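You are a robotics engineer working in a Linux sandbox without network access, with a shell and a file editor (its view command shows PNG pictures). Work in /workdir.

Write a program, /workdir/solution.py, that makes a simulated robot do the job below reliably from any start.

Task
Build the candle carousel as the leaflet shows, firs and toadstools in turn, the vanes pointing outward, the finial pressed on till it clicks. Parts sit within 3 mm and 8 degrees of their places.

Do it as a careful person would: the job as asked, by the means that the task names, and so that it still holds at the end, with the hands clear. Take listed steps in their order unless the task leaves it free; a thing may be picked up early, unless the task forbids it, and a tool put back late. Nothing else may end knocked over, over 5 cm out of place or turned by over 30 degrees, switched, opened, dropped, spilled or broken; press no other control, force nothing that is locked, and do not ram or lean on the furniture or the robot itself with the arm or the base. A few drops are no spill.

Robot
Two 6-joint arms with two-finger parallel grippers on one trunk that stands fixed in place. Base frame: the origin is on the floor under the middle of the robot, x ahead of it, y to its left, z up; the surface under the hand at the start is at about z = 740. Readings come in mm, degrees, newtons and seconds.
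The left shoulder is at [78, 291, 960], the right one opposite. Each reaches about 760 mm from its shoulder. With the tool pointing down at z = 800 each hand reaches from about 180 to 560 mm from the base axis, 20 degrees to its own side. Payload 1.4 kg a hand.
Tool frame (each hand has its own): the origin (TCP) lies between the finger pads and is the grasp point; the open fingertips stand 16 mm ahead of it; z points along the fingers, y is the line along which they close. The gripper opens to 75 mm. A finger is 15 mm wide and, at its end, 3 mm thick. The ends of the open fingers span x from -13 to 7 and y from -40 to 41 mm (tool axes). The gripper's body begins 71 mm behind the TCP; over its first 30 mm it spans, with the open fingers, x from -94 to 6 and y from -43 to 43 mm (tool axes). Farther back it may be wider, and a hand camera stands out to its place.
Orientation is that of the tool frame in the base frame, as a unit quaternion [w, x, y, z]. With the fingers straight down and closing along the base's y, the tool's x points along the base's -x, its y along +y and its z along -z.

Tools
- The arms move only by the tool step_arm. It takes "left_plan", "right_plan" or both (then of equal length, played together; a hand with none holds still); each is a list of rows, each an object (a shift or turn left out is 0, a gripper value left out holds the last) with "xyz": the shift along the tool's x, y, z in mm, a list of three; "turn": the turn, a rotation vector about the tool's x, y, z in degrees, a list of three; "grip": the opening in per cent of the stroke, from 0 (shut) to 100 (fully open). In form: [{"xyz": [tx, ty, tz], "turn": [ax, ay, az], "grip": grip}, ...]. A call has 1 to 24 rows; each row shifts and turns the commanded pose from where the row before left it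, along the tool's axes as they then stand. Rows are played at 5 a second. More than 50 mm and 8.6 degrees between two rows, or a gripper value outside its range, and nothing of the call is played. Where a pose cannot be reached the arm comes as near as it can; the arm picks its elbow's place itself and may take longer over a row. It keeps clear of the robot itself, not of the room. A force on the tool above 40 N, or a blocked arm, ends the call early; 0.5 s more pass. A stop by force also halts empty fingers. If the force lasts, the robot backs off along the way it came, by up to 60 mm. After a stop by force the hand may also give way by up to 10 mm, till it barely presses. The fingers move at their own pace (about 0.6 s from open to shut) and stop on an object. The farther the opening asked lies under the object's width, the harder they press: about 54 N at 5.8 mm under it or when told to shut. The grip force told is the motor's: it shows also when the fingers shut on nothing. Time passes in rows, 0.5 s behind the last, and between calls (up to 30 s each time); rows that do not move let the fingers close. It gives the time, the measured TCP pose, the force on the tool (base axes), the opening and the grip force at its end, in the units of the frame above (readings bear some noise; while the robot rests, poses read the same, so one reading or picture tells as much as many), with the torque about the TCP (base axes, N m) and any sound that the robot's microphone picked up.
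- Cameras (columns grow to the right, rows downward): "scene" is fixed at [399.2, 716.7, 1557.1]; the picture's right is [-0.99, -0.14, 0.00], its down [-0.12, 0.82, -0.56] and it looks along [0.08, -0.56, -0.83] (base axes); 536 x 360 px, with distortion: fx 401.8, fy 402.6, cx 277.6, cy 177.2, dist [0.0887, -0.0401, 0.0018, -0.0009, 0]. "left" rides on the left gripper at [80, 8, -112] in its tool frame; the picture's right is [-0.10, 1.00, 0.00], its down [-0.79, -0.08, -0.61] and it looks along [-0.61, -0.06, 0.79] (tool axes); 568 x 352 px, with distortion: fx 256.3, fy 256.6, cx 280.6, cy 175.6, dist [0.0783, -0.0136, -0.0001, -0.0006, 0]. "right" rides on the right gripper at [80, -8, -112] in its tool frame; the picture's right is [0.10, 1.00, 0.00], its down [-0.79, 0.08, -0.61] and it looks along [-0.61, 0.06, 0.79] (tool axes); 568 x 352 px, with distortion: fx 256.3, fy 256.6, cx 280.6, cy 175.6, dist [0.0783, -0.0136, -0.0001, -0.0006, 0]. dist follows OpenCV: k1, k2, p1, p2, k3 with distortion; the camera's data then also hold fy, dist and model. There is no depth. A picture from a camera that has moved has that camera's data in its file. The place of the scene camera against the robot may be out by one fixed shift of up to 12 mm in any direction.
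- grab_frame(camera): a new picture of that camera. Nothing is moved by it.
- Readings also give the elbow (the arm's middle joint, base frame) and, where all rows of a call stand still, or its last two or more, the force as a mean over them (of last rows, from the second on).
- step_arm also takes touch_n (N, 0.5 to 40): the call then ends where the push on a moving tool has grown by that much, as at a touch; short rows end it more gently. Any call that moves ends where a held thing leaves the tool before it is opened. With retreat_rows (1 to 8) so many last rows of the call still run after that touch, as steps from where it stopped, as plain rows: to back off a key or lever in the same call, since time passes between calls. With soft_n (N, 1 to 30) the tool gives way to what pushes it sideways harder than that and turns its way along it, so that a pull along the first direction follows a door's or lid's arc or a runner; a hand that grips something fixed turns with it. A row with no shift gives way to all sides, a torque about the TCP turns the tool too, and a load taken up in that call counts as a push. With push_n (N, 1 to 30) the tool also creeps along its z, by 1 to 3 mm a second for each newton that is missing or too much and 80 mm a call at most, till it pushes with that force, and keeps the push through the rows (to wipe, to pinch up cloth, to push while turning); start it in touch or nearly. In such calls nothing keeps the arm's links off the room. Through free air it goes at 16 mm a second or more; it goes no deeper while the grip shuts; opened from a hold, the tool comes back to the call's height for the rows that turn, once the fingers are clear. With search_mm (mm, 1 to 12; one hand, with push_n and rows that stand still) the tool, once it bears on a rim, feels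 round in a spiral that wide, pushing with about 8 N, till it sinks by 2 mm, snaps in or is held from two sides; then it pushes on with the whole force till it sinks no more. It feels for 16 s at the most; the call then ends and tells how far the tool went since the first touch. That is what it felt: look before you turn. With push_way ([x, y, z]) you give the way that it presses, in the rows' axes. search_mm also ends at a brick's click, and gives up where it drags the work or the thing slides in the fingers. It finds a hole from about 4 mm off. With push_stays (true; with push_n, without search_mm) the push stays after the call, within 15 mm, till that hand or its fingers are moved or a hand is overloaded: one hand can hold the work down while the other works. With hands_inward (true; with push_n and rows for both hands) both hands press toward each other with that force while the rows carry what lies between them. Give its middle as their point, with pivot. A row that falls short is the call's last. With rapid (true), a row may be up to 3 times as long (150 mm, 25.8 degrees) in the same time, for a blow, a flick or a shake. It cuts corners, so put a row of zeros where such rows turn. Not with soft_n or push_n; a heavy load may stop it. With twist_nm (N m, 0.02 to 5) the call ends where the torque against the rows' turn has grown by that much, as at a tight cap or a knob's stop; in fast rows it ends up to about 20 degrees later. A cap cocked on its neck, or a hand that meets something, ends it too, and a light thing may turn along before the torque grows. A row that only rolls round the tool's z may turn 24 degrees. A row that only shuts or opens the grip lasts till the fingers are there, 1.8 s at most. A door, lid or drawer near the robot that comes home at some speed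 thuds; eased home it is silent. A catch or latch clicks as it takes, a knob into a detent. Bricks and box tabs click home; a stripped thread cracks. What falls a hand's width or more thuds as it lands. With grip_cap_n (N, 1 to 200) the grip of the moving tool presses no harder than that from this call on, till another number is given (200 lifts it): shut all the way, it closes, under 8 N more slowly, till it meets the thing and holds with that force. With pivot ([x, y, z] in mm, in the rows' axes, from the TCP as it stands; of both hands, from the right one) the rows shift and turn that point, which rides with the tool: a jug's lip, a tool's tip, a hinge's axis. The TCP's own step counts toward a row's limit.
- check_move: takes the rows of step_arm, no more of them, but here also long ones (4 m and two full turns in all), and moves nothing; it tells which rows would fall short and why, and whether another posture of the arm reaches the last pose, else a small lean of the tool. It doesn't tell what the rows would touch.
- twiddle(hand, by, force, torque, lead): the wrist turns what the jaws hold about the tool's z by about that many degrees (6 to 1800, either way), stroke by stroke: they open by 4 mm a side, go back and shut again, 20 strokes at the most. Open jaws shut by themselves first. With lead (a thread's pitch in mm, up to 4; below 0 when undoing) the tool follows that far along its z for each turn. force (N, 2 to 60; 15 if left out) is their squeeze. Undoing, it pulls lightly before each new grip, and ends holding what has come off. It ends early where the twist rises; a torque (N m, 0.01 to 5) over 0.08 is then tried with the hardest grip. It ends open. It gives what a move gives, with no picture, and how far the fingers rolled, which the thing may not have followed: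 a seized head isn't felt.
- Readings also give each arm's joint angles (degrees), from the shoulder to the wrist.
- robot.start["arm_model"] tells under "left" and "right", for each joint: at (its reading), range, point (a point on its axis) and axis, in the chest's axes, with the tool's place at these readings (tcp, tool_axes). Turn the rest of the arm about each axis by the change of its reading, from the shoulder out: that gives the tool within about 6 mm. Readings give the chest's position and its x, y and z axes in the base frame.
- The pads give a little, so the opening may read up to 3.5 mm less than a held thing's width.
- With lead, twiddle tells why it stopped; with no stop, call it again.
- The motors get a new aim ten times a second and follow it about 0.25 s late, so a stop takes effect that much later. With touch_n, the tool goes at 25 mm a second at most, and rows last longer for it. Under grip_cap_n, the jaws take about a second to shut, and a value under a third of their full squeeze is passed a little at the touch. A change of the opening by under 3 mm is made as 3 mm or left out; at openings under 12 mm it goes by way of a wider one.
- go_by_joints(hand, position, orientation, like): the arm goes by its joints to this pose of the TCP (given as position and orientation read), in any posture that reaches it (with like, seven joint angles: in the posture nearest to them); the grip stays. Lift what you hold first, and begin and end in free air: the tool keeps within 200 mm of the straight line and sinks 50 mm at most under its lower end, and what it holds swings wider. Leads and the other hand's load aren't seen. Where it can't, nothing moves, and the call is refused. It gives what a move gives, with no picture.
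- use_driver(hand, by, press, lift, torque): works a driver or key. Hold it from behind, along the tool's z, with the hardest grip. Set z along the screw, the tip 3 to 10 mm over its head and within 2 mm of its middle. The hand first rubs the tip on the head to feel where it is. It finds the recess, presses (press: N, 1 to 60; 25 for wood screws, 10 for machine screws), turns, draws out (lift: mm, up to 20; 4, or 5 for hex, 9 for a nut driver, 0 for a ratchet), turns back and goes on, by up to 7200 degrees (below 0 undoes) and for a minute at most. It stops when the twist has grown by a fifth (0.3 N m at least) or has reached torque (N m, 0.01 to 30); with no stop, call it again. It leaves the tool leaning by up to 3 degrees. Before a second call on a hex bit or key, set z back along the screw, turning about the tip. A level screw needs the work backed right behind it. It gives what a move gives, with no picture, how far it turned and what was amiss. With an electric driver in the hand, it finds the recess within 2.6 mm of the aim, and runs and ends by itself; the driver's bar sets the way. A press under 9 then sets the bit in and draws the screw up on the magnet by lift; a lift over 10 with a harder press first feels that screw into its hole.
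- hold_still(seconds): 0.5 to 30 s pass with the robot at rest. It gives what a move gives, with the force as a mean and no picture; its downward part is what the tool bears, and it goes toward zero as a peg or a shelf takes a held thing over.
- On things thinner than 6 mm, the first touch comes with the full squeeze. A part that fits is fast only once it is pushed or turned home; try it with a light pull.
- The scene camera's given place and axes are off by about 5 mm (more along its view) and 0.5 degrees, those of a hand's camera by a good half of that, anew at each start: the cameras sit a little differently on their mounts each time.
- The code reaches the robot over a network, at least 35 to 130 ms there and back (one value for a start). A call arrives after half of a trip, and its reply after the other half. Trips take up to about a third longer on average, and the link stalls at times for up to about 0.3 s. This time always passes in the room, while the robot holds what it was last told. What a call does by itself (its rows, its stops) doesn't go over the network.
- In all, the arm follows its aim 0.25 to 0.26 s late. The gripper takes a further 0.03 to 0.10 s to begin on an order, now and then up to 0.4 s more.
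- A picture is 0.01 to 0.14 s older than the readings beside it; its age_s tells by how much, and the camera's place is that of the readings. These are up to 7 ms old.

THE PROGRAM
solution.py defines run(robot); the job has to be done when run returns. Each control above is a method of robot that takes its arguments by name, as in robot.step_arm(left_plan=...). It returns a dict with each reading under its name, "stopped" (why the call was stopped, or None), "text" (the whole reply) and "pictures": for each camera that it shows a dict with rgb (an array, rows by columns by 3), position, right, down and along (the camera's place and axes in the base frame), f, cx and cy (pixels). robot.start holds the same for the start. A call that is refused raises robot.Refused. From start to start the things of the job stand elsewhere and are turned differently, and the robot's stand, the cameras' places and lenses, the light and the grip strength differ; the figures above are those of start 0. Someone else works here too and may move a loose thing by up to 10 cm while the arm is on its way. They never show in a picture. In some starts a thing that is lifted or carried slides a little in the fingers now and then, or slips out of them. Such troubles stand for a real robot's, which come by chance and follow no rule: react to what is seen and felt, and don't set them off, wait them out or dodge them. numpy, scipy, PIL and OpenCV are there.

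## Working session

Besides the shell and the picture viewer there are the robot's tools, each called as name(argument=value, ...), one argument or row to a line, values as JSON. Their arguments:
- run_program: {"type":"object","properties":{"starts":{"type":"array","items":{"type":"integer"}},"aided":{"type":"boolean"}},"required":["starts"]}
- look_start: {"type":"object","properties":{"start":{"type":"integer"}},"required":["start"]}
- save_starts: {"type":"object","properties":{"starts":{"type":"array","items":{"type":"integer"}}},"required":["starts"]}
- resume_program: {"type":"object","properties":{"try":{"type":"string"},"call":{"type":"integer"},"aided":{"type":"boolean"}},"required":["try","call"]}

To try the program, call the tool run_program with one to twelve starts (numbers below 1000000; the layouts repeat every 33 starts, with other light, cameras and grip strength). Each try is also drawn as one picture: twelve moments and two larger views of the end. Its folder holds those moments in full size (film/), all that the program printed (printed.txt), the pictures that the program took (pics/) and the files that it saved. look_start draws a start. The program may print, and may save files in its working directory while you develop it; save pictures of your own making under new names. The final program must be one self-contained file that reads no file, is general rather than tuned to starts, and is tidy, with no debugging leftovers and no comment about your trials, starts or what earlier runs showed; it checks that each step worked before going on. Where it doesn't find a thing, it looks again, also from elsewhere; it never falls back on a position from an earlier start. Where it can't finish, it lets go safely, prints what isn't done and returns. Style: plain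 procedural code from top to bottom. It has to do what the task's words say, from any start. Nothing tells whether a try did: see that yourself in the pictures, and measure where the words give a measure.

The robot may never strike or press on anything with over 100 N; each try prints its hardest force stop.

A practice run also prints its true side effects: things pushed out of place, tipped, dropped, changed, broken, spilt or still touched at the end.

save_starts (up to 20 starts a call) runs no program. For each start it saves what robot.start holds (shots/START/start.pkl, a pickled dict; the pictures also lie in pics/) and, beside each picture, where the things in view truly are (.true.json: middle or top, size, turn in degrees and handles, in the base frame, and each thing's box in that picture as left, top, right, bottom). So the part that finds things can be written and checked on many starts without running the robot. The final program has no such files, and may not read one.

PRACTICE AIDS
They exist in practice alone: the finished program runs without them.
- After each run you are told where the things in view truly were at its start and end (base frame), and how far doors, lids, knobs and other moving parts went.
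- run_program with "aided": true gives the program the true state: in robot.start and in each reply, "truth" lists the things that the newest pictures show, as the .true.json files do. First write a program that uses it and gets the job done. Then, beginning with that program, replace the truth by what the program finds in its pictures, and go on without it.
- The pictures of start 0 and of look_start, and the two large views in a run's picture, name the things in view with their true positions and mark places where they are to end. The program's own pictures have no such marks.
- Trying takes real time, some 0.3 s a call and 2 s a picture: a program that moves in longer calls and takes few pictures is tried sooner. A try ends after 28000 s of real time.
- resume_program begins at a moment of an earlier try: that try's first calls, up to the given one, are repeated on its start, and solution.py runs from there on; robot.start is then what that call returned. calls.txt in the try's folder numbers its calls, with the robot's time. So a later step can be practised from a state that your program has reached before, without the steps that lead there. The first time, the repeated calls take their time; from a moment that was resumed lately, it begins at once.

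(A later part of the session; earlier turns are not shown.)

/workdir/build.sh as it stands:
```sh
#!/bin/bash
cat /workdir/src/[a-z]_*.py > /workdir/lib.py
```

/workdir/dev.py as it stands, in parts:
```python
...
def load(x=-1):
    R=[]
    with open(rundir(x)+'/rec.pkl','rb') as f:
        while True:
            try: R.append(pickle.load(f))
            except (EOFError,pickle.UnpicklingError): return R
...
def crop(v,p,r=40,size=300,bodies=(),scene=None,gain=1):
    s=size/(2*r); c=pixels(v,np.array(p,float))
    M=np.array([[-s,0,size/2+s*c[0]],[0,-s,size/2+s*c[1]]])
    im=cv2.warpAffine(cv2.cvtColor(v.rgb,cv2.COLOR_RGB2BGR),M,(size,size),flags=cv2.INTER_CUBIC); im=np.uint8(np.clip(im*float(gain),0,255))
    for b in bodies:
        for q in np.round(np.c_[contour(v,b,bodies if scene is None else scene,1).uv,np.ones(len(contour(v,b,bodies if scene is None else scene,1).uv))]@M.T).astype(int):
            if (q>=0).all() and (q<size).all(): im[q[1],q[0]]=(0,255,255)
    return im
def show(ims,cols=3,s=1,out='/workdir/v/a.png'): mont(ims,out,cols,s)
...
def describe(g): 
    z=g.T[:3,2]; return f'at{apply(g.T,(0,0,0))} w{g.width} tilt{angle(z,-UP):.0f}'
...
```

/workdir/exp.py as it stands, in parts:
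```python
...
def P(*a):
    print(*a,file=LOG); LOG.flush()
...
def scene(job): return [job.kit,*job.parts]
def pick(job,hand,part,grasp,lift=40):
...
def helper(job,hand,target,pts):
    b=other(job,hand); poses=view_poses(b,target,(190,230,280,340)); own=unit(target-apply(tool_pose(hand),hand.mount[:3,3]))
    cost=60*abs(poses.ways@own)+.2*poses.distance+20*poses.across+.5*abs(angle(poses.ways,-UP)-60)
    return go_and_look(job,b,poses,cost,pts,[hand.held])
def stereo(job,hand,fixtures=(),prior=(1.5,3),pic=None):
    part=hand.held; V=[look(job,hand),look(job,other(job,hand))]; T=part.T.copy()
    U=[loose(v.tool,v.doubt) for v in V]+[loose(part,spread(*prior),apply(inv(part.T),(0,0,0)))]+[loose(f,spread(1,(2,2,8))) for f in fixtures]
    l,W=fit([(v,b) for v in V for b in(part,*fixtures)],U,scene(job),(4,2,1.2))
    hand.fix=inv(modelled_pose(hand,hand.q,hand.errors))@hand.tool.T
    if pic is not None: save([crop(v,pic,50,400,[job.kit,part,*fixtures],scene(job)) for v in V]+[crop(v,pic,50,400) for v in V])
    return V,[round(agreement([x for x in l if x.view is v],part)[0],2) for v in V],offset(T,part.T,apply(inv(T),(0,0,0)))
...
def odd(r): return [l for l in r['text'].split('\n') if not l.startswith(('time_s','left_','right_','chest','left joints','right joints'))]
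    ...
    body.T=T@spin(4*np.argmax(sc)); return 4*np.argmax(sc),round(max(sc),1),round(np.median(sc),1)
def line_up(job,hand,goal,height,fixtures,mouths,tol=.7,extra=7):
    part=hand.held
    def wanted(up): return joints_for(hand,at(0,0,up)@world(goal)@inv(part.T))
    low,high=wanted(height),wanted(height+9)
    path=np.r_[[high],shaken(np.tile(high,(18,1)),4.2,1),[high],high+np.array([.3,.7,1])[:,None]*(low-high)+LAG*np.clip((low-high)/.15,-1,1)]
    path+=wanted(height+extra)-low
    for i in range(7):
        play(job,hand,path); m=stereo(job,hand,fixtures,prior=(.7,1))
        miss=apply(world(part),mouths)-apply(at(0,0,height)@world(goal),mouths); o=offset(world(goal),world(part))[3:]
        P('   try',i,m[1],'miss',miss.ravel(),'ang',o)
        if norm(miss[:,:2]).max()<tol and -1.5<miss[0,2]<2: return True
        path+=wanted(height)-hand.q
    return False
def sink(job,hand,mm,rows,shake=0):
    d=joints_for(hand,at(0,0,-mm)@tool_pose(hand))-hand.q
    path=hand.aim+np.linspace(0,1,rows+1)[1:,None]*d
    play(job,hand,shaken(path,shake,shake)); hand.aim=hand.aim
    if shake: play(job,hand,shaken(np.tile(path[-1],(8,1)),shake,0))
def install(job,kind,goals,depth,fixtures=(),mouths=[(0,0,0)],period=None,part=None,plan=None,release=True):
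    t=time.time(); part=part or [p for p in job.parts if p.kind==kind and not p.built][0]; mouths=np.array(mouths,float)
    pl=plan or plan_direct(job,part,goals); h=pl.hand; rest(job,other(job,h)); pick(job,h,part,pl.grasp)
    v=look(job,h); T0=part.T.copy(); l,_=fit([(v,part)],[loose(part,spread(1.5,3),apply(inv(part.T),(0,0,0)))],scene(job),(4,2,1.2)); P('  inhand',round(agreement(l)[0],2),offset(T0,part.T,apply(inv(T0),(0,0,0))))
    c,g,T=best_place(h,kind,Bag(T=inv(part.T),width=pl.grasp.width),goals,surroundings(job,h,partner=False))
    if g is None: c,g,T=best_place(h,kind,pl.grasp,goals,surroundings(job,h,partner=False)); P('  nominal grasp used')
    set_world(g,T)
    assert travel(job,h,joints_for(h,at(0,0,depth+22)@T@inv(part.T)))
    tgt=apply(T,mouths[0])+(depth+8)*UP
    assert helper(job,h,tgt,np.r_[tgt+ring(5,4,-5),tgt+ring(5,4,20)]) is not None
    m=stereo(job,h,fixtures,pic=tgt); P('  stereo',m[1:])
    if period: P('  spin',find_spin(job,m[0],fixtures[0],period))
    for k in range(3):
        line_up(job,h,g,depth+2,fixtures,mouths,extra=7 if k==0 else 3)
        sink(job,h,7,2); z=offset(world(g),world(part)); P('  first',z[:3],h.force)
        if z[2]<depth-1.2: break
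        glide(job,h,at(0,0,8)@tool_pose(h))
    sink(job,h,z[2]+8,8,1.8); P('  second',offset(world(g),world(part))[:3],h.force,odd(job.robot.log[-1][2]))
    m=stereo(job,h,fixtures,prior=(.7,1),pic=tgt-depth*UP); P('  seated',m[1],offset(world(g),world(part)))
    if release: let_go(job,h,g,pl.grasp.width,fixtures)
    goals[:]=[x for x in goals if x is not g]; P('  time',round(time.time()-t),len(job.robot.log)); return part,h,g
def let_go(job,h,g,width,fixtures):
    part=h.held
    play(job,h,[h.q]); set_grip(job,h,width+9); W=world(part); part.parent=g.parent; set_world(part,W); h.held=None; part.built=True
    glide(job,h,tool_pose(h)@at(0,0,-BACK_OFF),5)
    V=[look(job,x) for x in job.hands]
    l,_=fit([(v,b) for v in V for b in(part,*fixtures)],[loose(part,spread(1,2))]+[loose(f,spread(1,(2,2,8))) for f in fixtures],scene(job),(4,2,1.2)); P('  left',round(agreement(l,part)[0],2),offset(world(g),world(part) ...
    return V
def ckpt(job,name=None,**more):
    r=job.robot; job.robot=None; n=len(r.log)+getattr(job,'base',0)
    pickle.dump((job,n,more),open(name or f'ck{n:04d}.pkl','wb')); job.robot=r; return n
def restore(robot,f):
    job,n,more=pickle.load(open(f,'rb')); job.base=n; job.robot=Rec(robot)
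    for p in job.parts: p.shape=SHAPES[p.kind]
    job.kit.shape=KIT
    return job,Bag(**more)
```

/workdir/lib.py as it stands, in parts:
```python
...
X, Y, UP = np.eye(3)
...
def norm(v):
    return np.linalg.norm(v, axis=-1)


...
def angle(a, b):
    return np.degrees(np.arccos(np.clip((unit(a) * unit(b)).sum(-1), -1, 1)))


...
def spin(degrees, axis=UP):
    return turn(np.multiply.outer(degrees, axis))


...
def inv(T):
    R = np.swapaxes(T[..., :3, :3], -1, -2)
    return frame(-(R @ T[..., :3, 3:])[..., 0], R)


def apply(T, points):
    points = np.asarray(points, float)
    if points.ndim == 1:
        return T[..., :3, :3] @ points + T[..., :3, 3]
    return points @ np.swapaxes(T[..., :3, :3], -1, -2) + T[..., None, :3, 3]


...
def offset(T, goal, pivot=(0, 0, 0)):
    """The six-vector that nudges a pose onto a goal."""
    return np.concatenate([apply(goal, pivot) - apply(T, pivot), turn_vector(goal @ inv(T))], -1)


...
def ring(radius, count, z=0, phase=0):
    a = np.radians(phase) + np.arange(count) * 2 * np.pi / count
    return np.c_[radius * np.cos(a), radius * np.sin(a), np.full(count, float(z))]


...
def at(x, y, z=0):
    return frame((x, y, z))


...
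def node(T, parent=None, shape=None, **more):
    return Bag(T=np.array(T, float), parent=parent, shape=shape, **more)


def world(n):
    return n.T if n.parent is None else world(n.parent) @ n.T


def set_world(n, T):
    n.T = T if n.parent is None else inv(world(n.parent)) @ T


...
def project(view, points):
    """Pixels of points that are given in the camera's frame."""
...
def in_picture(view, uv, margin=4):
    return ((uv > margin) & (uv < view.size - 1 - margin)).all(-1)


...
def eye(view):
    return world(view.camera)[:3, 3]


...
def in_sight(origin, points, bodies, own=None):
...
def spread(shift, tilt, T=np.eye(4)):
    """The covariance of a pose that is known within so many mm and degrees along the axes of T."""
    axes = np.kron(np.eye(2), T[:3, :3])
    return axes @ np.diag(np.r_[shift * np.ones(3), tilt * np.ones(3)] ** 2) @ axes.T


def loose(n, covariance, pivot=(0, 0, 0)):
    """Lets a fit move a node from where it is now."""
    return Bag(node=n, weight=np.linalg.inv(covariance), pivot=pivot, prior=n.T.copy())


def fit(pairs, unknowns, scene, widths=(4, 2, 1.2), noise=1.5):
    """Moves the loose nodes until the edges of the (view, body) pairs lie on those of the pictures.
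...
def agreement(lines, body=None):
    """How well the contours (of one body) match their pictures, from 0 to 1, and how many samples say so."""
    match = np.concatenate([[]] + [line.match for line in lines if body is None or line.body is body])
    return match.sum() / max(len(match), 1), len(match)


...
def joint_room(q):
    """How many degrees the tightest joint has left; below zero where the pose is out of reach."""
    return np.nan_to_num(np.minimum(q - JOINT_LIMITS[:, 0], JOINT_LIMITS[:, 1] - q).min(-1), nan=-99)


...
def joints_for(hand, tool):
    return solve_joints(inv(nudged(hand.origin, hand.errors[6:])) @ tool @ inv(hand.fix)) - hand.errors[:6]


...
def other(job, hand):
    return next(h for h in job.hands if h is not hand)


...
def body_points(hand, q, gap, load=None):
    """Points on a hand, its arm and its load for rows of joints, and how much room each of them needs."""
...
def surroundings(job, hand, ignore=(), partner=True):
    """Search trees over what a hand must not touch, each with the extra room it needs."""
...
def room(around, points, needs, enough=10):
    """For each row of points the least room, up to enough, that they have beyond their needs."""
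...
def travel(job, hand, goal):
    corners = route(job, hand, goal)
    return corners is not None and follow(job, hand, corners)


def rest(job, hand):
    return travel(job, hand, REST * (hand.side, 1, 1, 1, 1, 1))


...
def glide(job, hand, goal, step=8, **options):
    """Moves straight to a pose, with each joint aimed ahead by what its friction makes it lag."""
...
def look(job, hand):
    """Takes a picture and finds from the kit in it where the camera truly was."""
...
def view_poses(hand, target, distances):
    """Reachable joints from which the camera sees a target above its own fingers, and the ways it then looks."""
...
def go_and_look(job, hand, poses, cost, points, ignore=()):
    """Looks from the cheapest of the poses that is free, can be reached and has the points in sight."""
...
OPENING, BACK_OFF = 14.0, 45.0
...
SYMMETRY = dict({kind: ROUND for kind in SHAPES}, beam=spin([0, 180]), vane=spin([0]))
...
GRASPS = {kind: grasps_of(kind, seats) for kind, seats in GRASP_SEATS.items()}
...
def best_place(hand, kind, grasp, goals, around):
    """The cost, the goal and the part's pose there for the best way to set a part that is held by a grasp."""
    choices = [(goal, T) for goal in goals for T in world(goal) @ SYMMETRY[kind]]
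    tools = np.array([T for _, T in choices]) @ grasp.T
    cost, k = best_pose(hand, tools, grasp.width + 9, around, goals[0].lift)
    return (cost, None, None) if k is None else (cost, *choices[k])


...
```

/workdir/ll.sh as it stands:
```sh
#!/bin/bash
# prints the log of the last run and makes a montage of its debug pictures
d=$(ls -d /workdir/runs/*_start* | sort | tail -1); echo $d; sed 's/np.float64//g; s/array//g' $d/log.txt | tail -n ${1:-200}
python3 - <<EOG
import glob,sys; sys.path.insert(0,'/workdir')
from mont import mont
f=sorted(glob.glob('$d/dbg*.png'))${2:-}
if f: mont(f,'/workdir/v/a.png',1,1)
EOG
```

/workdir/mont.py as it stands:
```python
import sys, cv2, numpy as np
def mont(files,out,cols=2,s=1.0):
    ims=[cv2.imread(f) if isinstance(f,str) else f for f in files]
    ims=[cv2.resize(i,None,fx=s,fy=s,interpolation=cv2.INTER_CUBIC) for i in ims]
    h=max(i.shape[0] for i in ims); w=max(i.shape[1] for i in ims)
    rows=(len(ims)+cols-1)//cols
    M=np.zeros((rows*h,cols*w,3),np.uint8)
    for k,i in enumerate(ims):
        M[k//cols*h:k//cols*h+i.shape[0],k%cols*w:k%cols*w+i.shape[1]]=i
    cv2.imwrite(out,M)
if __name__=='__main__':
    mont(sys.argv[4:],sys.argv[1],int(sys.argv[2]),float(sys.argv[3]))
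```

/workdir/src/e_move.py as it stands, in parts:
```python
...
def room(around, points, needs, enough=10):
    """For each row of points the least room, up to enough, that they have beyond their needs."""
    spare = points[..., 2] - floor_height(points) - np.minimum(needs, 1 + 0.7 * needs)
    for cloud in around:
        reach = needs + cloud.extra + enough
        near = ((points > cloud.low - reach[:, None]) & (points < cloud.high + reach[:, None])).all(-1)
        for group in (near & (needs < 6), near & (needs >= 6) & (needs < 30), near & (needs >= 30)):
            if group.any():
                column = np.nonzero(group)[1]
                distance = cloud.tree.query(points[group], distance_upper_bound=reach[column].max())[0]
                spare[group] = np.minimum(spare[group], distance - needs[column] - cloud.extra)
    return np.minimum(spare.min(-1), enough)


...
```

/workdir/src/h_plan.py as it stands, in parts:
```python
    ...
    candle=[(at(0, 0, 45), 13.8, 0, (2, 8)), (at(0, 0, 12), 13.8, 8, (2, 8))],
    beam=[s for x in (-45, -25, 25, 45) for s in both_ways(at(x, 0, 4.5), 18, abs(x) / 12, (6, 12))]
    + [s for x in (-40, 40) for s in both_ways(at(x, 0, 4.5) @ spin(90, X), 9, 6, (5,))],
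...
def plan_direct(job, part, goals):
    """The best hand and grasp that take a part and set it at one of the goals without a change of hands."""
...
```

```bash
cd /workdir; sed -i 's/spare = points\[..., 2\] - floor_height(points) - np.minimum(needs, 1 + 0.7 \* needs)/spare = points[..., 2] - floor_height(points) - (needs - 2)/; s/abs(x) \/ 12, (6, 12))/abs(x) \/ 12, (10.5, 8))/' src/e_move.py src/h_plan.py; ./build.sh; cat > t.py <<'EOF'
from exp import *
for r in (7,8,9,10,12,13):
    try: R=load(r)
    except Exception as e: print(r,e); continue
    T={}
    for x in R[1:]:
        if isinstance(x[2],dict) and x[2].get('truth'):
            tr=x[2]['truth']; tr=tr['things'] if isinstance(tr,dict) else tr
            for t in tr:
                if t['name'] in('fan vane','glitter finial','fan hub'): T[(t['name'],tuple(np.round(t['centre'])))]=t
    print(r,len(T))
    if T:
        for t in T.values(): print({k:v for k,v in t.items() if k not in('box',)})
        break
job,n,_=pickle.load(open('ck16.pkl','rb'))
b=[p for p in job.parts if p.kind=='beam'][0]
goals=[node(at(0,0,112.4)@spin(90),lift=55)]
pl=plan_direct(job,b,goals); print(pl.hand.name,describe(pl.grasp),pl.cost)
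EOF
python3 t.py | head -70
```

```text
7 [Errno 2] No such file or directory: '/workdir/runs/007_start27/rec.pkl'
8 [Errno 2] No such file or directory: '/workdir/runs/008_start27/rec.pkl'
9 [Errno 2] No such file or directory: '/workdir/runs/009_start27/rec.pkl'
10 [Errno 2] No such file or directory: '/workdir/runs/010_start27/rec.pkl'
12 0
13 0Traceback (most recent call last):
  File "/workdir/t.py", line 18, in <module>
    pl=plan_direct(job,b,goals); print(pl.hand.name,describe(pl.grasp),pl.cost)
                                       ^^^^^^^
AttributeError: 'NoneType' object has no attribute 'hand'
```

```bash
cd /workdir; cat > t.py <<'EOF'
from exp import *
job,n,_=pickle.load(open('ck16.pkl','rb'))
b=[p for p in job.parts if p.kind=='beam'][0]
h=job.hands[0]; around=surroundings(job,h,[b],partner=False)
for g in GRASPS['beam']:
    if angle(g.T[:3,2],-UP)<1 and g.T[0,3]>40:
        for T in world(b)@SYMMETRY['beam']@g.T:
            q=joints_for(h,T); pts,needs=body_points(h,q[None],g.width+OPENING)
            print(describe(g),q,joint_room(q),room(around,pts,needs),pts[0,:,2].min(), np.sort(around[0].tree.query(pts[0])[0]-needs)[:2],np.argmin(around[0].tree.query(pts[0])[0]-needs),len(needs))
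V=job.views
show([crop(v,(-148,265,4),60,300,[b],scene(job)) for v in V[:9]]+[crop(v,(-100,-330,4),90,300) for v in V[9:]],6)
EOF
python3 t.py | head -70
```

```text
at[45.  0. 15.] w18 tilt0 [-19.06  11.42  59.71  11.22   4.22  74.5 ] 19.285240068246274 [-0.84] 0.1613198761511505 [50.3 50.4] 1034 1785
at[45.  0. 15.] w18 tilt0 [ 28.78  15.09  54.64  13.19   1.89 -57.7 ] 24.360326097982828 [-0.69] 0.16995703542301221 [50.18 50.2 ] 495 1785
at[45.   0.  12.5] w18 tilt0 [-19.06  12.11  59.82  10.42   4.22  74.51] 19.183029240527446 [-3.33] -2.333660531424375 [49.82 49.91] 1033 1785
at[45.   0.  12.5] w18 tilt0 [ 28.76  15.71  54.73  12.47   1.89 -57.71] 24.2669036886224 [-3.18] -2.325023372152339 [49.65 49.67] 495 1785
at[45. -0. 15.] w18 tilt0 [  6.04  10.24  61.53  10.67   2.83 -80.42] 17.466367321457014 [-0.53] 0.3316813607051934 [50.34 50.34] 463 1785
at[45. -0. 15.] w18 tilt0 [ 6.08 10.03 61.86 10.42  3.02 99.62] 12.382721248309664 [-1.] -0.0004044491310963849 [50.19 50.22] 1034 1785
at[45.  -0.  12.5] w18 tilt0 [  6.04  10.97  61.64   9.84   2.83 -80.43] 17.360560606966473 [-3.02] -2.163299046870195 [49.86 49.87] 495 1785
at[45.  -0.  12.5] w18 tilt0 [ 6.07 10.76 61.96  9.59  3.02 99.61] 12.390259090733267 [-3.49] -2.495384856706478 [49.74 49.77] 1033 1785
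```

View /workdir/v/a.png

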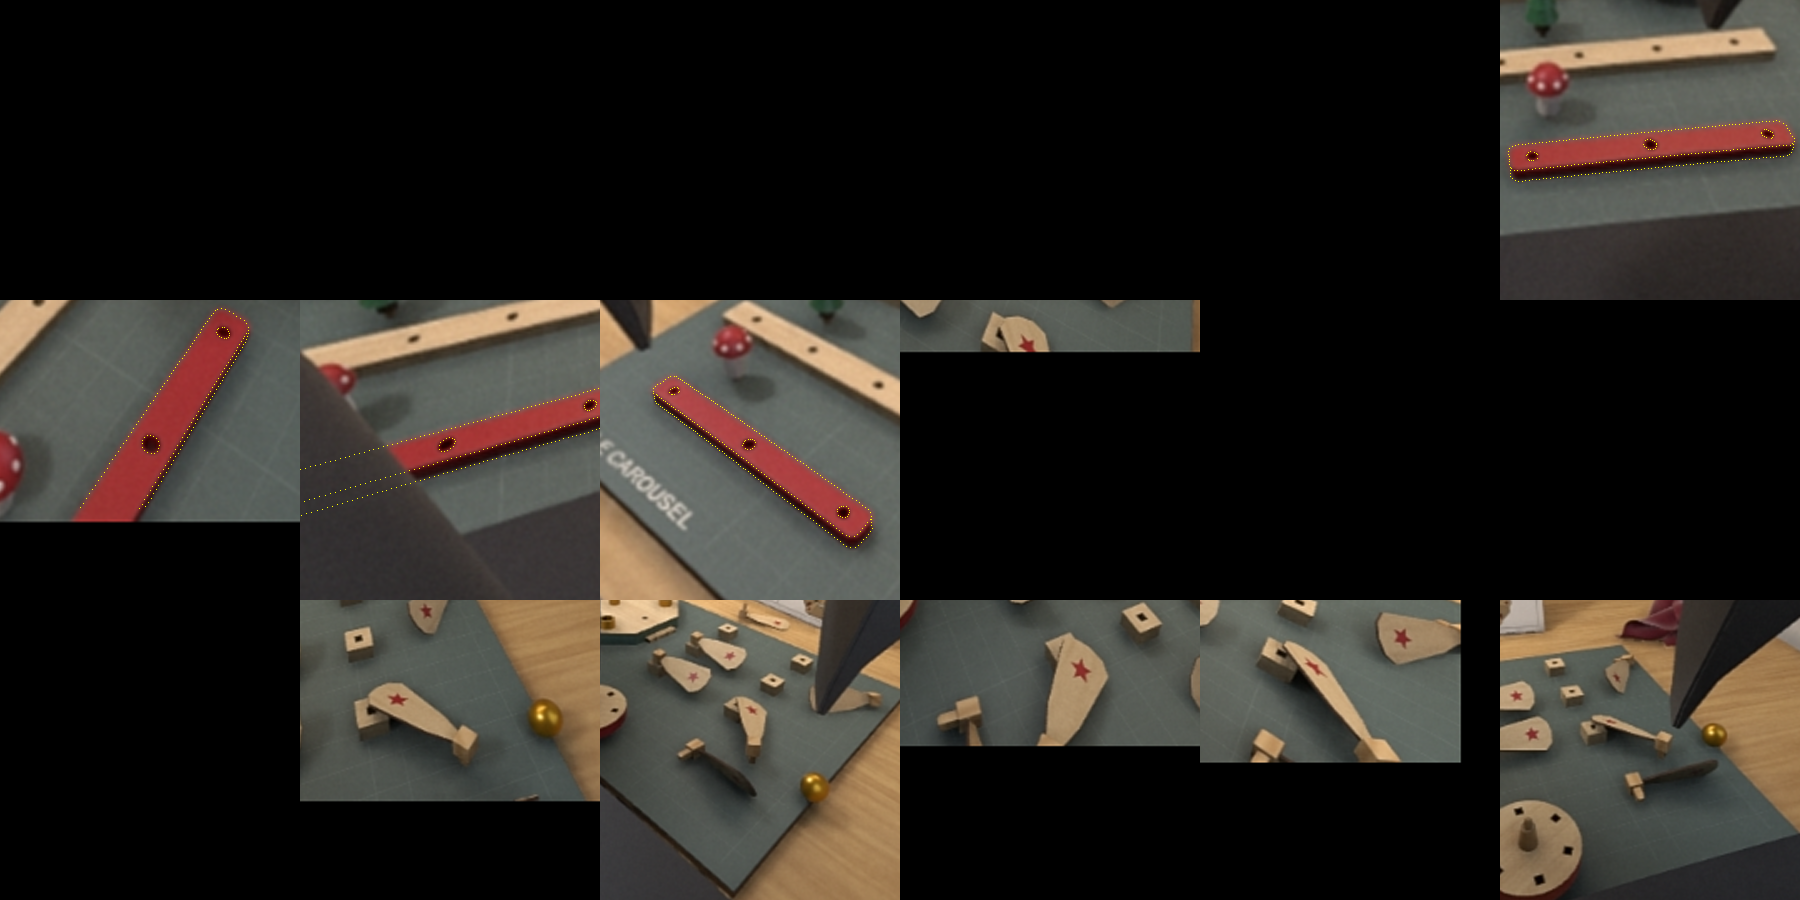

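```bash
cd /workdir; python3 - <<'EOF'
s=open('exp.py').read()
s=s.replace("""        path+=wanted(height)-hand.q
""","""        path+=(wanted(height)-hand.q)*(1,.8,.5,.4,.35,.3,.3)[i]
""").replace("def line_up(job,hand,goal,height,fixtures,mouths,tol=.7,extra=7):","def line_up(job,hand,goal,height,fixtures,mouths,tol=.7,extra=5,amp=4.2):").replace("(18,1)),4.2,1)","(18,1)),amp,1)")
s=s.replace("P('   try',i,m[1],'miss',miss.ravel(),'ang',o)","msg+=f' {miss.ravel().round(1)}'").replace("    for i in range(7):\n        play","    msg=''\n    for i in range(7):\n        play").replace("<2: return True","<2: break").replace("    return False\ndef sink","    P('   tries',msg,m[1])\ndef sink")
s=s.replace("extra=7 if k==0 else 3","extra=3").replace("mouths,tol=.7,extra=5","mouths,tol=.7,extra=3")
s+='''
def hold_over(job,part,goals,height,tgt_local=(0,0,0),fixtures=()):
    pl=plan_direct(job,part,goals); h=pl.hand; rest(job,other(job,h)); pick(job,h,part,pl.grasp)
    v=look(job,h); T0=part.T.copy(); l,_=fit([(v,part)],[loose(part,spread(1.5,3),apply(inv(part.T),(0,0,0)))],scene(job),(4,2,1.2)); P('  inhand',round(agreement(l)[0],2),offset(T0,part.T,apply(inv(T0),(0,0,0))))
    c,g,T=best_place(h,part.kind,pl.grasp,goals,surroundings(job,h,partner=False)); set_world(g,T)
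    assert travel(job,h,joints_for(h,at(0,0,height+20)@T@inv(part.T)))
    tgt=apply(T,tgt_local)+(height+8)*UP
    assert helper(job,h,tgt,np.r_[tgt+ring(5,4,-5),tgt+ring(5,4,20)]) is not None
    m=stereo(job,h,fixtures,pic=tgt); P('  stereo',m[1:]); return pl,h,g,tgt
'''
open('exp.py','w').write(s)
EOF
cat > solution.py <<'EOF'
import sys; sys.path.insert(0,'/workdir')
from exp import *
def run(robot):
    job,_=restore(robot,'/workdir/ck16.pkl'); get=lambda k:[p for p in job.parts if p.kind==k]
    tt=get('turntable')[0]; b=get('beam')[0]; b.T=at(*b.T[:2,3])@spin(np.degrees(np.arctan2(b.T[1,0],b.T[0,0]))); b.views=[]
    fx=[tt,*get('pillar')]; M=np.array([(0,0,0),(68,0,0),(-68,0,0.)])
    pl,h,g,tgt=hold_over(job,b,[node(at(0,0,112.4)@spin(90),lift=55)],45.4,fixtures=fx)
    line_up(job,h,g,47.4,fx,M)
    sink(job,h,7,2); P('first',offset(world(g),world(b)),h.force)
    glide(job,h,at(0,0,19)@world(g)@inv(b.T),4); m=stereo(job,h,fx,pic=tgt-35*UP); P('down',m[1],offset(world(g),world(b)),h.force,[offset(np.eye(4),f.T) for f in fx])
    line_up(job,h,g,14.1,fx,M,amp=3,extra=1); P([offset(np.eye(4),f.T) for f in fx])
    sink(job,h,7,2); z=offset(world(g),world(b)); P('first',z,h.force)
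    sink(job,h,z[2]+8,8,1.8); P('  second',offset(world(g),world(b)),h.force,odd(job.robot.log[-1][2]))
    m=stereo(job,h,fx,prior=(.7,1),pic=tgt-45*UP); P('  seated',m[1],offset(world(g),world(b)))
    let_go(job,h,g,18,fx); P('ck',ckpt(job))
    u=get('hub')[0]
    pl,h,g,tgt=hold_over(job,u,[node(at(0,0,157.8-15),lift=25)],15,fixtures=[tt])
    line_up(job,h,g,17,[tt],M[:1]); m=stereo(job,h,[tt],pic=tgt)
    for i in range(4):
        sink(job,h,7,2); P('first',offset(world(g),world(u)),h.force)
    sink(job,h,8,8,1.8); P('  second',offset(world(g),world(u)),h.force,odd(job.robot.log[-1][2]))
    m=stereo(job,h,[tt],prior=(.7,1),pic=tgt); P('  seated',m[1],offset(world(g),world(u)))
    let_go(job,h,g,12,[tt]); rest(job,h)
    r=job.hands[1]; poses=view_poses(r,np.array([-120,-380,0.]),(230,260)); v=go_and_look(job,r,poses,angle(poses.ways,-UP)+30*poses.across,np.array([[-120,-380,30.]]))
    P([t for t in job.robot.log[-1][2]['truth'] if 'finial' in t['name'] or 'vane' in t['name']]); P('ck',ckpt(job,v=v))
EOF
(while true; do top -b -n1 | head -12 | tail -6; sleep 20; done > /tmp/top.log 2>&1 & echo $! > /tmp/top.pid)
```

```text
(no output)
```

resume_program(
  try="016_start27",
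  call=500,
  aided=true,
)

```text
start 27: the program ran to its end; ended at 1030 s after 108 calls; force stops 0; side effects: none; picture: runs/017_start27/film.png
truly, at the start (base frame, mm): spindle turntable middle [474.0, 266.0, 824.0], turned -90.0 degrees; fir figure middle [523.0, 453.0, 776.0], turned 171.0 degrees; toadstool figure middle [328.0, 385.0, 769.0], turned -105.0 degrees; fir figure middle [413.0, 379.0, 776.0], turned 93.0 degrees; toadstool figure middle [234.0, -15.0, 769.0], turned -105.0 degrees; turned pillar middle [474.0, 419.0, 810.0], turned -90.0 degrees; turned pillar middle [474.0, 363.0, 810.0], turned -90.0 degrees; top beam middle [289.0, 331.0, 753.0], turned -90.0 degrees; small candle middle [274.0, 141.0, 780.0], turned -90.0 degrees; small candle middle [274.0, 91.0, 780.0], turned -90.0 degrees; small candle middle [274.0, 41.0, 780.0], turned -90.0 degrees; small candle middle [274.0, -9.0, 780.0], turned -90.0 degrees; fan hub middle [257.0, -123.0, 773.0], turned -60.0 degrees; fan vane middle [374.0, -134.0, 764.0], turned -90.0 degrees; fan vane middle [440.0, -134.0, 764.0], turned -90.0 degrees; fan vane middle [599.0, -99.0, 750.0], turned -65.0 degrees
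truly, at the end (base frame, mm): spindle turntable middle [437.0, 66.0, 832.0], turned -122.0 degrees; fir figure middle [430.0, 98.0, 811.0], turned -106.0 degrees; toadstool figure middle [470.0, 74.0, 804.0], turned -127.0 degrees; fir figure middle [445.0, 34.0, 811.0], turned -44.0 degrees; toadstool figure middle [405.0, 58.0, 803.0], turned 127.0 degrees; turned pillar middle [438.0, 134.0, 814.0], turned -131.0 degrees; turned pillar middle [438.0, -3.0, 814.0], turned -140.0 degrees; top beam middle [438.0, 65.0, 866.0], turned 90.0 degrees; small candle middle [384.0, 120.0, 798.0], turned -110.0 degrees; small candle middle [491.0, 119.0, 798.0], turned -58.0 degrees; small candle middle [384.0, 12.0, 798.0], turned -59.0 degrees; fan hub middle [437.0, 66.0, 911.0], turned -20.0 degrees; fan vane middle [374.0, -134.0, 764.0], turned -90.0 degrees; fan vane middle [440.0, -134.0, 764.0], turned -90.0 degrees; fan vane middle [599.0, -99.0, 750.0], turned -65.0 degrees; fan vane middle [357.0, -250.0, 761.0], turned 38.0 degrees
```

```bash
cd /workdir; kill $(cat /tmp/top.pid); tail -14 /tmp/top.log; ./ll.sh 150
```

```text
    4 root       0 -20       0      0      0 I   0.0   0.0   0:00.00 kworker/R+
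    5 root       0 -20       0      0      0 I   0.0   0.0   0:00.00 kworker/R+
  PID USER      PR  NI    VIRT    RES    SHR S  %CPU  %MEM     TIME+ COMMAND
   15 root      20   0       0      0      0 I   5.0   0.0   0:00.64 rcu_preem+
    1 root      10 -10   66712  14368   9960 S   0.0   0.4   0:17.20 process_a+
    2 root      20   0       0      0      0 S   0.0   0.0   0:00.00 kthreadd
    3 root      20   0       0      0      0 S   0.0   0.0   0:00.00 pool_work+
    4 root       0 -20       0      0      0 I   0.0   0.0   0:00.00 kworker/R+
  PID USER      PR  NI    VIRT    RES    SHR S  %CPU  %MEM     TIME+ COMMAND
    1 root      10 -10   66156  13816   9960 S   0.0   0.3   0:17.26 process_a+
    2 root      20   0       0      0      0 S   0.0   0.0   0:00.00 kthreadd
    3 root      20   0       0      0      0 S   0.0   0.0   0:00.00 pool_work+
    4 root       0 -20       0      0      0 I   0.0   0.0   0:00.00 kworker/R+
    5 root       0 -20       0      0      0 I   0.0   0.0   0:00.00 kworker/R+
/workdir/runs/017_start27
pick beam at[25. -0. 15.] w18 tilt0 moved [-0.96 -0.34  0.19] err [ 1.99  4.01 -1.24] [ 1.76  4.22 -1.18]
  gap 16.9 16.9 force [-0.6  0.6 -1.6]
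  inhand 0.9 [ 0.54 -0.07 -0.06  0.34  0.05  0.  ]
  stereo ([(0.85), (0.89)], ([-0.05,  0.07,  0.01,  0.17,  0.07,  0.09]))
   tries  [-1.4 -5.6 -1.4 -0.9 -5.6 -0.9 -1.8 -5.6 -1.9] [0.8 0.2 3.4 0.5 0.2 3.2 1.  0.2 3.5] [ 0.  -0.  -1.2 -0.  -0.  -1.3  0.  -0.  -1.2] [(0.85), (0.8)]
first [-0.49  0.45 37.93  0.16  0.1  -0.05] [-0.3 -0.8  0.1]
down [(0.86), (0.82)] [ 1.31 -2.95 17.8   0.22 -1.26  0.08] [-1.5  0.3  0.9] [([  0.11,  -0.16,   7.68,   0.5 ,   0.72, -56.81]), ([   0.57,   67.98,    5.51,    0.35,   -0.15, -128.33]), ([  -0.24,  -68.47,    4.92,   -0.2 ,   -0.17, -139.95])]
   tries  [-0.8 -3.8 -1.7 -0.9 -3.8 -1.6 -0.7 -3.8 -1.8] [ 0.3 -1.6  0.9  0.6 -1.6  0.7 -0.  -1.6  1.1] [ 1.1 -0.5  1.   1.  -0.5  0.8  1.2 -0.5  1.1] [-1.2  0.3 -3.3 -1.3  0.3 -3.1 -1.   0.3 -3.4] [0.8 0.3 1.3 0.6 0.3 1.3 0.9 0.3 1.4] [ 0.2  0.8 -1.4  0.1  0.8 -1.4  0.2  0.8 -1.4] [-1.2  0.7 -1.1 -1.1  0.7 -1.1 -1.2  0.7 -1.2] [(0.87), (0.83)]
[([  0.16,  -0.31,   7.26,  -0.39,  -0.41, -57.09]), ([   0.44,   68.03,    5.21,    0.08,   -0.25, -129.24]), ([  -0.29,  -68.49,    4.71,    0.36,   -0.19, -139.94])]
first [-0.57 -0.42  6.51 -0.01 -0.21 -0.06] [-0.5 -0.2  0.7]
  second [ 0.44  0.49 -0.5   0.24 -0.78 -0.01] [-0.8  0.9  5. ] []
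  seated [(0.85), (0.82)] [ 0.06  0.4   0.45  0.13 -0.89 -0.17]
  left 0.85 [ 0.64 -0.28  0.61  0.34 -0.13 -0.11] [([  0.14,  -0.43,   7.25,  -0.01,   0.17, -58.77]), ([   0.21,   67.96,    4.77,   -0.34,    0.34, -124.4 ]), ([  -0.27,  -68.48,    4.34,   -0.17,    0.27, -139.83])]
ck 561
pick hub at[-2.36  0.42 39.58] w12 tilt20 moved [ 0.01 -0.08  0.06] err [ 1.73  0.61 -1.99] [-1.74  2.9  -2.53]
  gap 12.0 12.0 force [-0.2  0.7 -1.6]
  inhand 0.83 [-0.28 -0.28 -0.23 -0.53  0.22  0.22]
  stereo ([(0.77), (0.83)], ([-0.07, -0.09,  0.24, -0.12,  0.01,  0.01]))
   tries  [ 2.5 -3.8 -2.3] [-1.3  1.5  3.1] [-0.3  0.1 -2.5] [-0.6  1.1 -2.5] [-0.5  0.2  1.8] [(0.76), (0.82)]
first [ 1.57 -1.63 14.84 -0.26 -0.38 -0.43] [ 0.8 -1.7  3.4]
first [ 3.73 -3.26 14.13 -0.85 -1.2  -0.43] [ 1.9 -0.9  5.6]
first [-0.04 -0.08  4.73 -0.49 -0.7  -0.37] [-0.2  0.5  1.1]
first [-0.59 -0.15 -4.65 -0.28 -0.38 -0.32] [-2.4  1.5  0.4]
  second [ 2.85 -2.77 -6.06 -1.02 -1.76 -0.25] [-2.   0.7  2.7] []
  seated [(0.78), (0.84)] [ 3.5  -1.96 -5.06 -0.68 -1.34 -0.18]
  left 0.76 [ 0.47  0.37 -5.39 -0.47 -0.54 -0.26] [([ -0.33,   0.44,   8.65,  -0.19,   0.76, -62.37])]
[{'name': 'fan vane', 'centre': [374.0, -134.0, 764.0], 'size': [81.0, 33.0, 27.0], 'yaw': -90.0, 'tilt': 3, 'foot_top_z': [748.0, 779.0]}, {'name': 'fan vane', 'centre': [440.0, -134.0, 764.0], 'size': [81.0, 33.0, 27.0], 'yaw': -90.0, 'tilt': 3, 'foot_top_z': [748.0, 779.0]}, {'name': 'fan vane', 'centre': [599.0, -99.0, 750.0], 'size': [81.0, 33.0, 27.0], 'yaw': -65.0, 'tilt': 155, 'foot_top_z': [727.0, 774.0]}]
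ck 608
```

View /workdir/v/a.png

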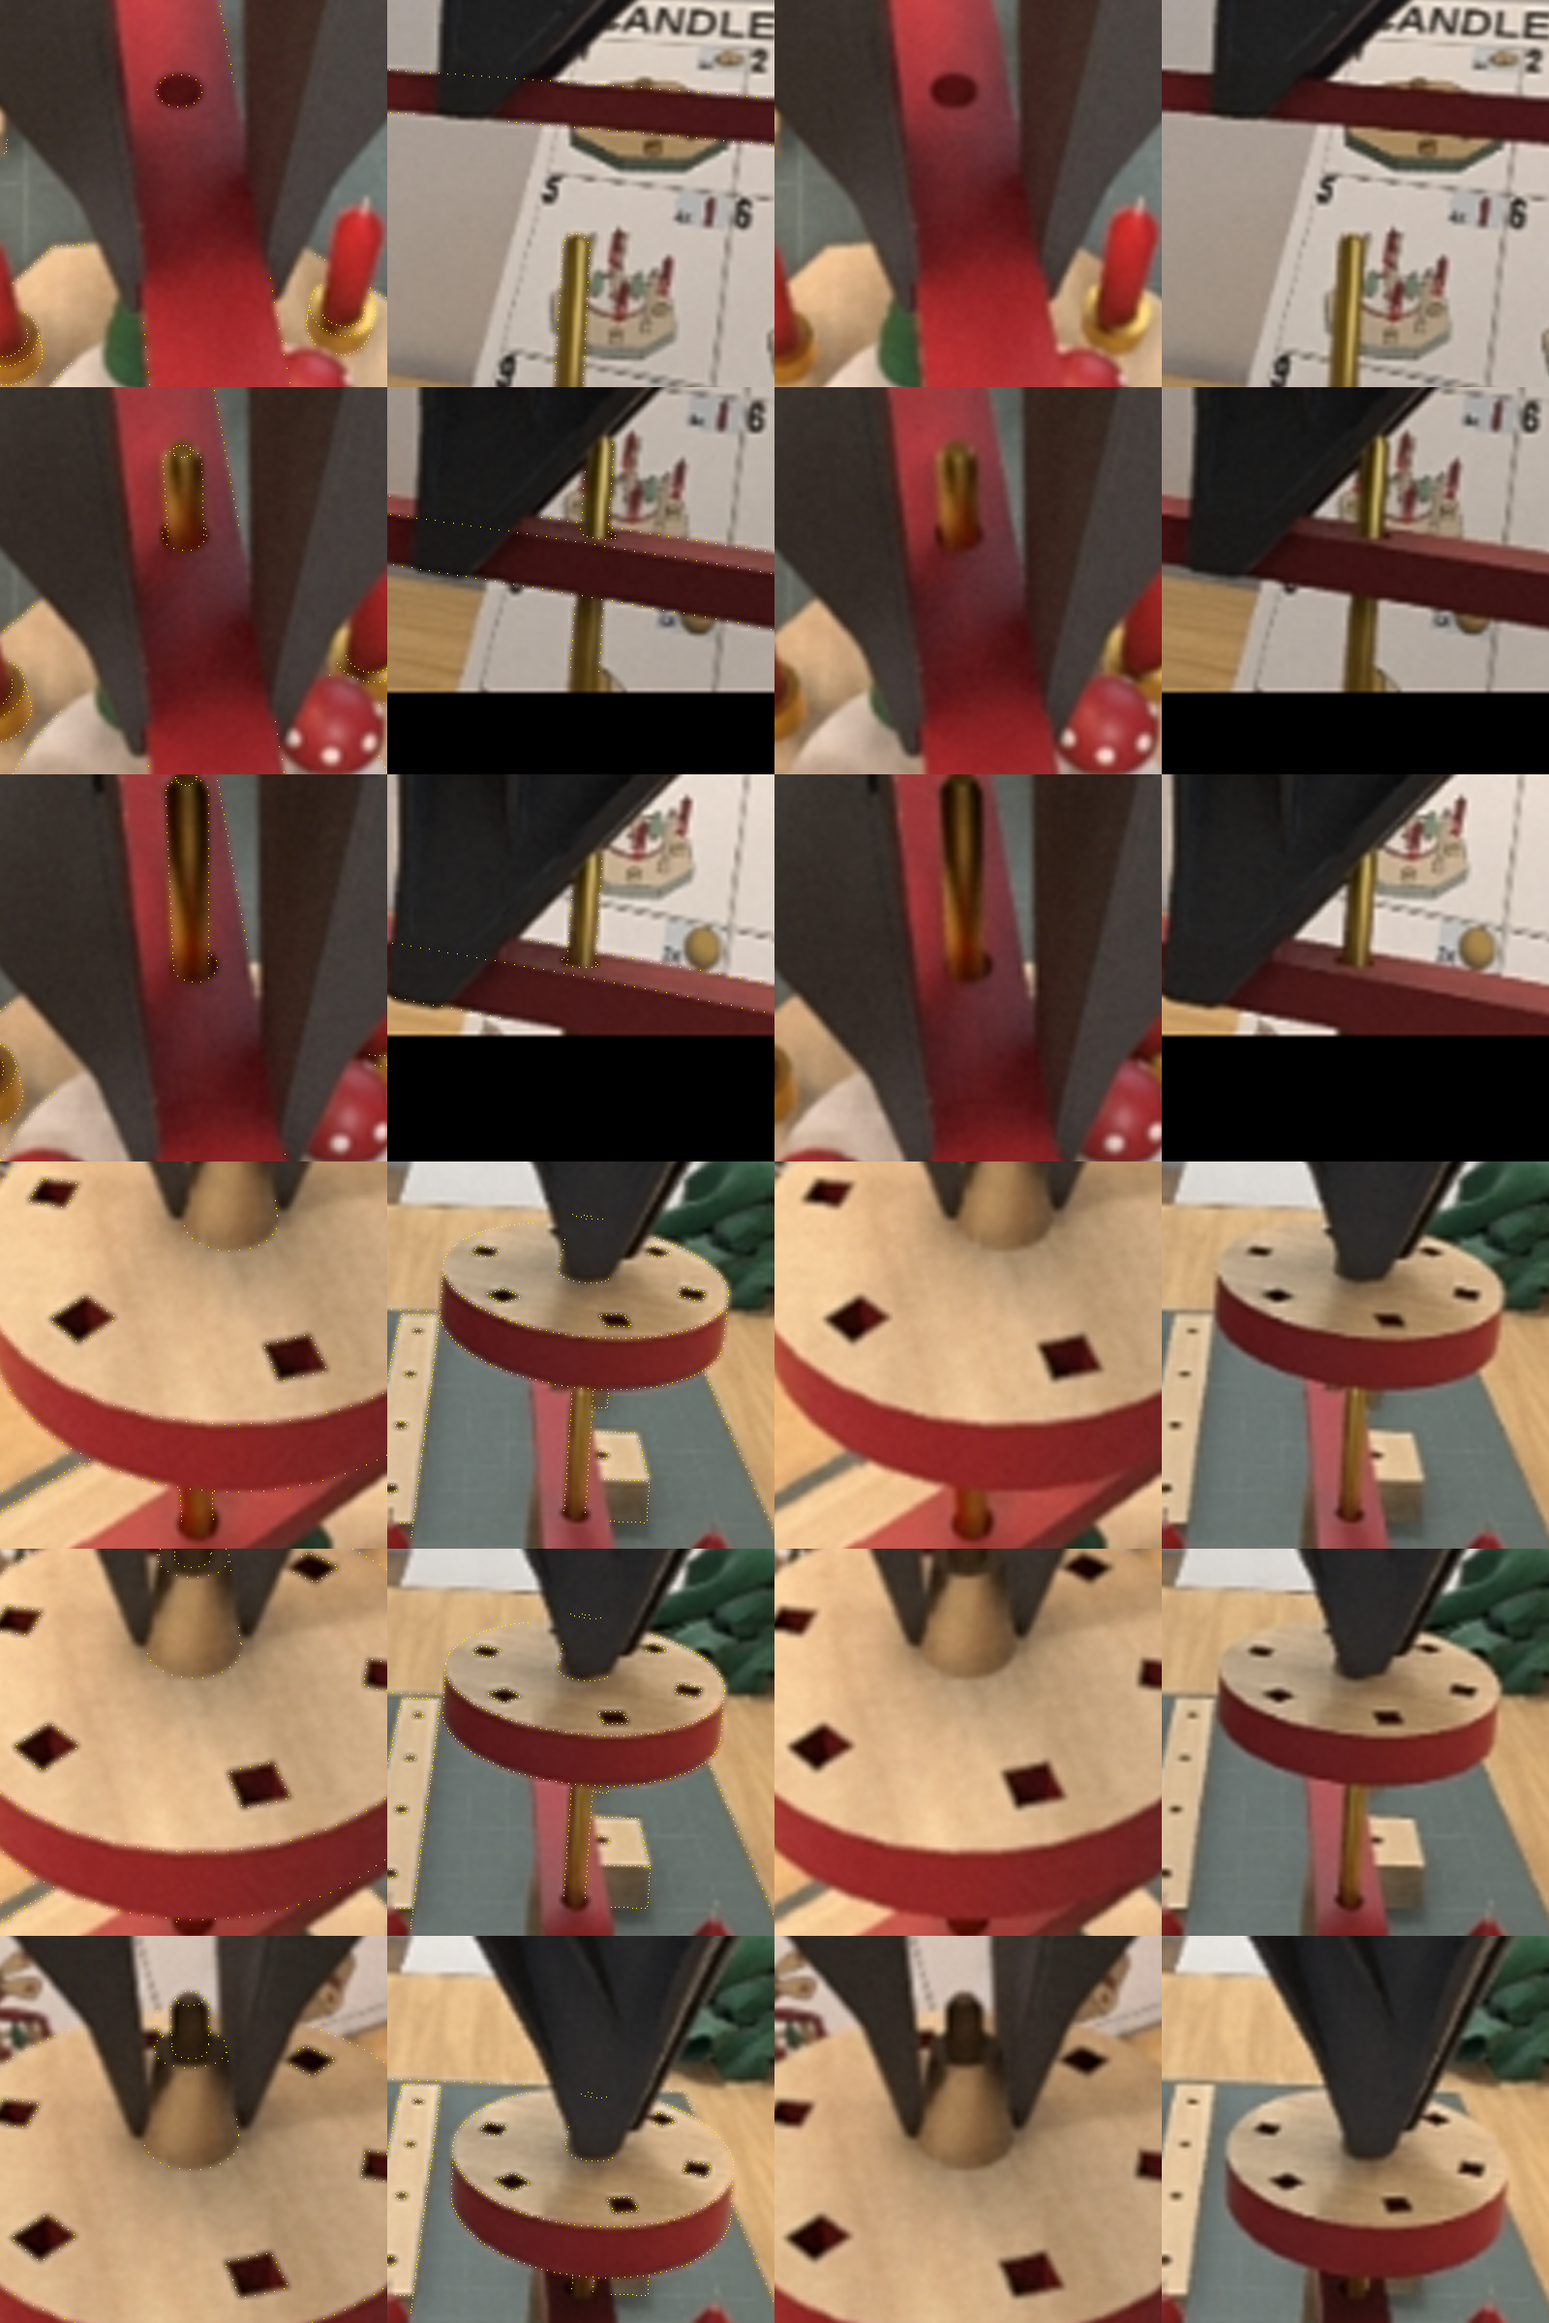

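```bash
cd /workdir; cat > t.py <<'EOF'
from exp import *
job,n,_=pickle.load(open('ck16.pkl','rb'))
V=job.views
xs=np.arange(-300,220,20); ys=np.arange(560,-561,-20)
for x in xs[::-1]:
    pts=np.c_[np.full(len(ys),x),ys,np.full(len(ys),10.)]; c=0
    for v in V:
        p=apply(inv(world(v.camera)),pts); c=c+(in_picture(v,project(v,p),8)&(p[:,2]>20)&(norm(p)<560)&in_sight(eye(v),pts,v.blockers))
    print('%5d'%x,''.join('%x'%k if k else '.' for k in c))
ims=[]
for s in range(0,33,3):
    ims.append(cv2.imread(f'shots/{s}/pics/000_left.png')[::-1,::-1])
ims.append(cv2.imread(f'shots/31/pics/000_scene.png'))
show(ims,4,.55)
EOF
python3 t.py
```

```text
  200 111112334556666657766443555653234566677765555555444322111
  180 111222346556666667766444556665556667667775566555444442211
  160 112222446656666677777666677778777666777776566555544433311
  140 122223445666666778877667877789977866777766566555544433321
  120 2222334446666677777778788877999a9886678777776555555444422
  100 22223444466677877777888888788abaaa97799888776676654444422
   80 2222334446677777787889a888b999aaaa88788888877676544444222
   60 222223455688899999888a99aaccaabba988888889887786544443222
   40 2233223566999999999889aaabcccbaba99aaa9999887787544432122
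   20 233322257779999999a889babbdcdbbcba99aaba98887665543222222
    0 1122212577779999999679abbbbacbaaba9aaaa977777665322222222
  -20 21122234456666887775588bbbabaa99a989aaa987777653222232222
  -40 222223344455555676556669aaaaaa89899aaaa987666542222333222
  -60 222223444445555545677799aaab988878aaba8887655542233333322
  -80 222222344445555444467799aaba98877999988886555422333333322
 -100 2222222344445544445556999a9999888899988766555333333333331
 -120 2222222234444444445555789a9999a98889887765443333333333322
 -140 222333333344334444555666879999998887777776532223333333222
 -160 2233333334333344445667665689aa9a9966677776322222222332222
 -180 223333333233333444566666667788aa9877777765322222222211222
 -200 223333332211111122444333345555667666655543222222222111111
 -220 233333322211111112332222223333333212221111...............
 -240 13333322221111111232222222333332211111111................
 -260 1111....11........22222222333322211111111................
 -280 ...................111111122221111111111.................
 -300 .........................................................
```

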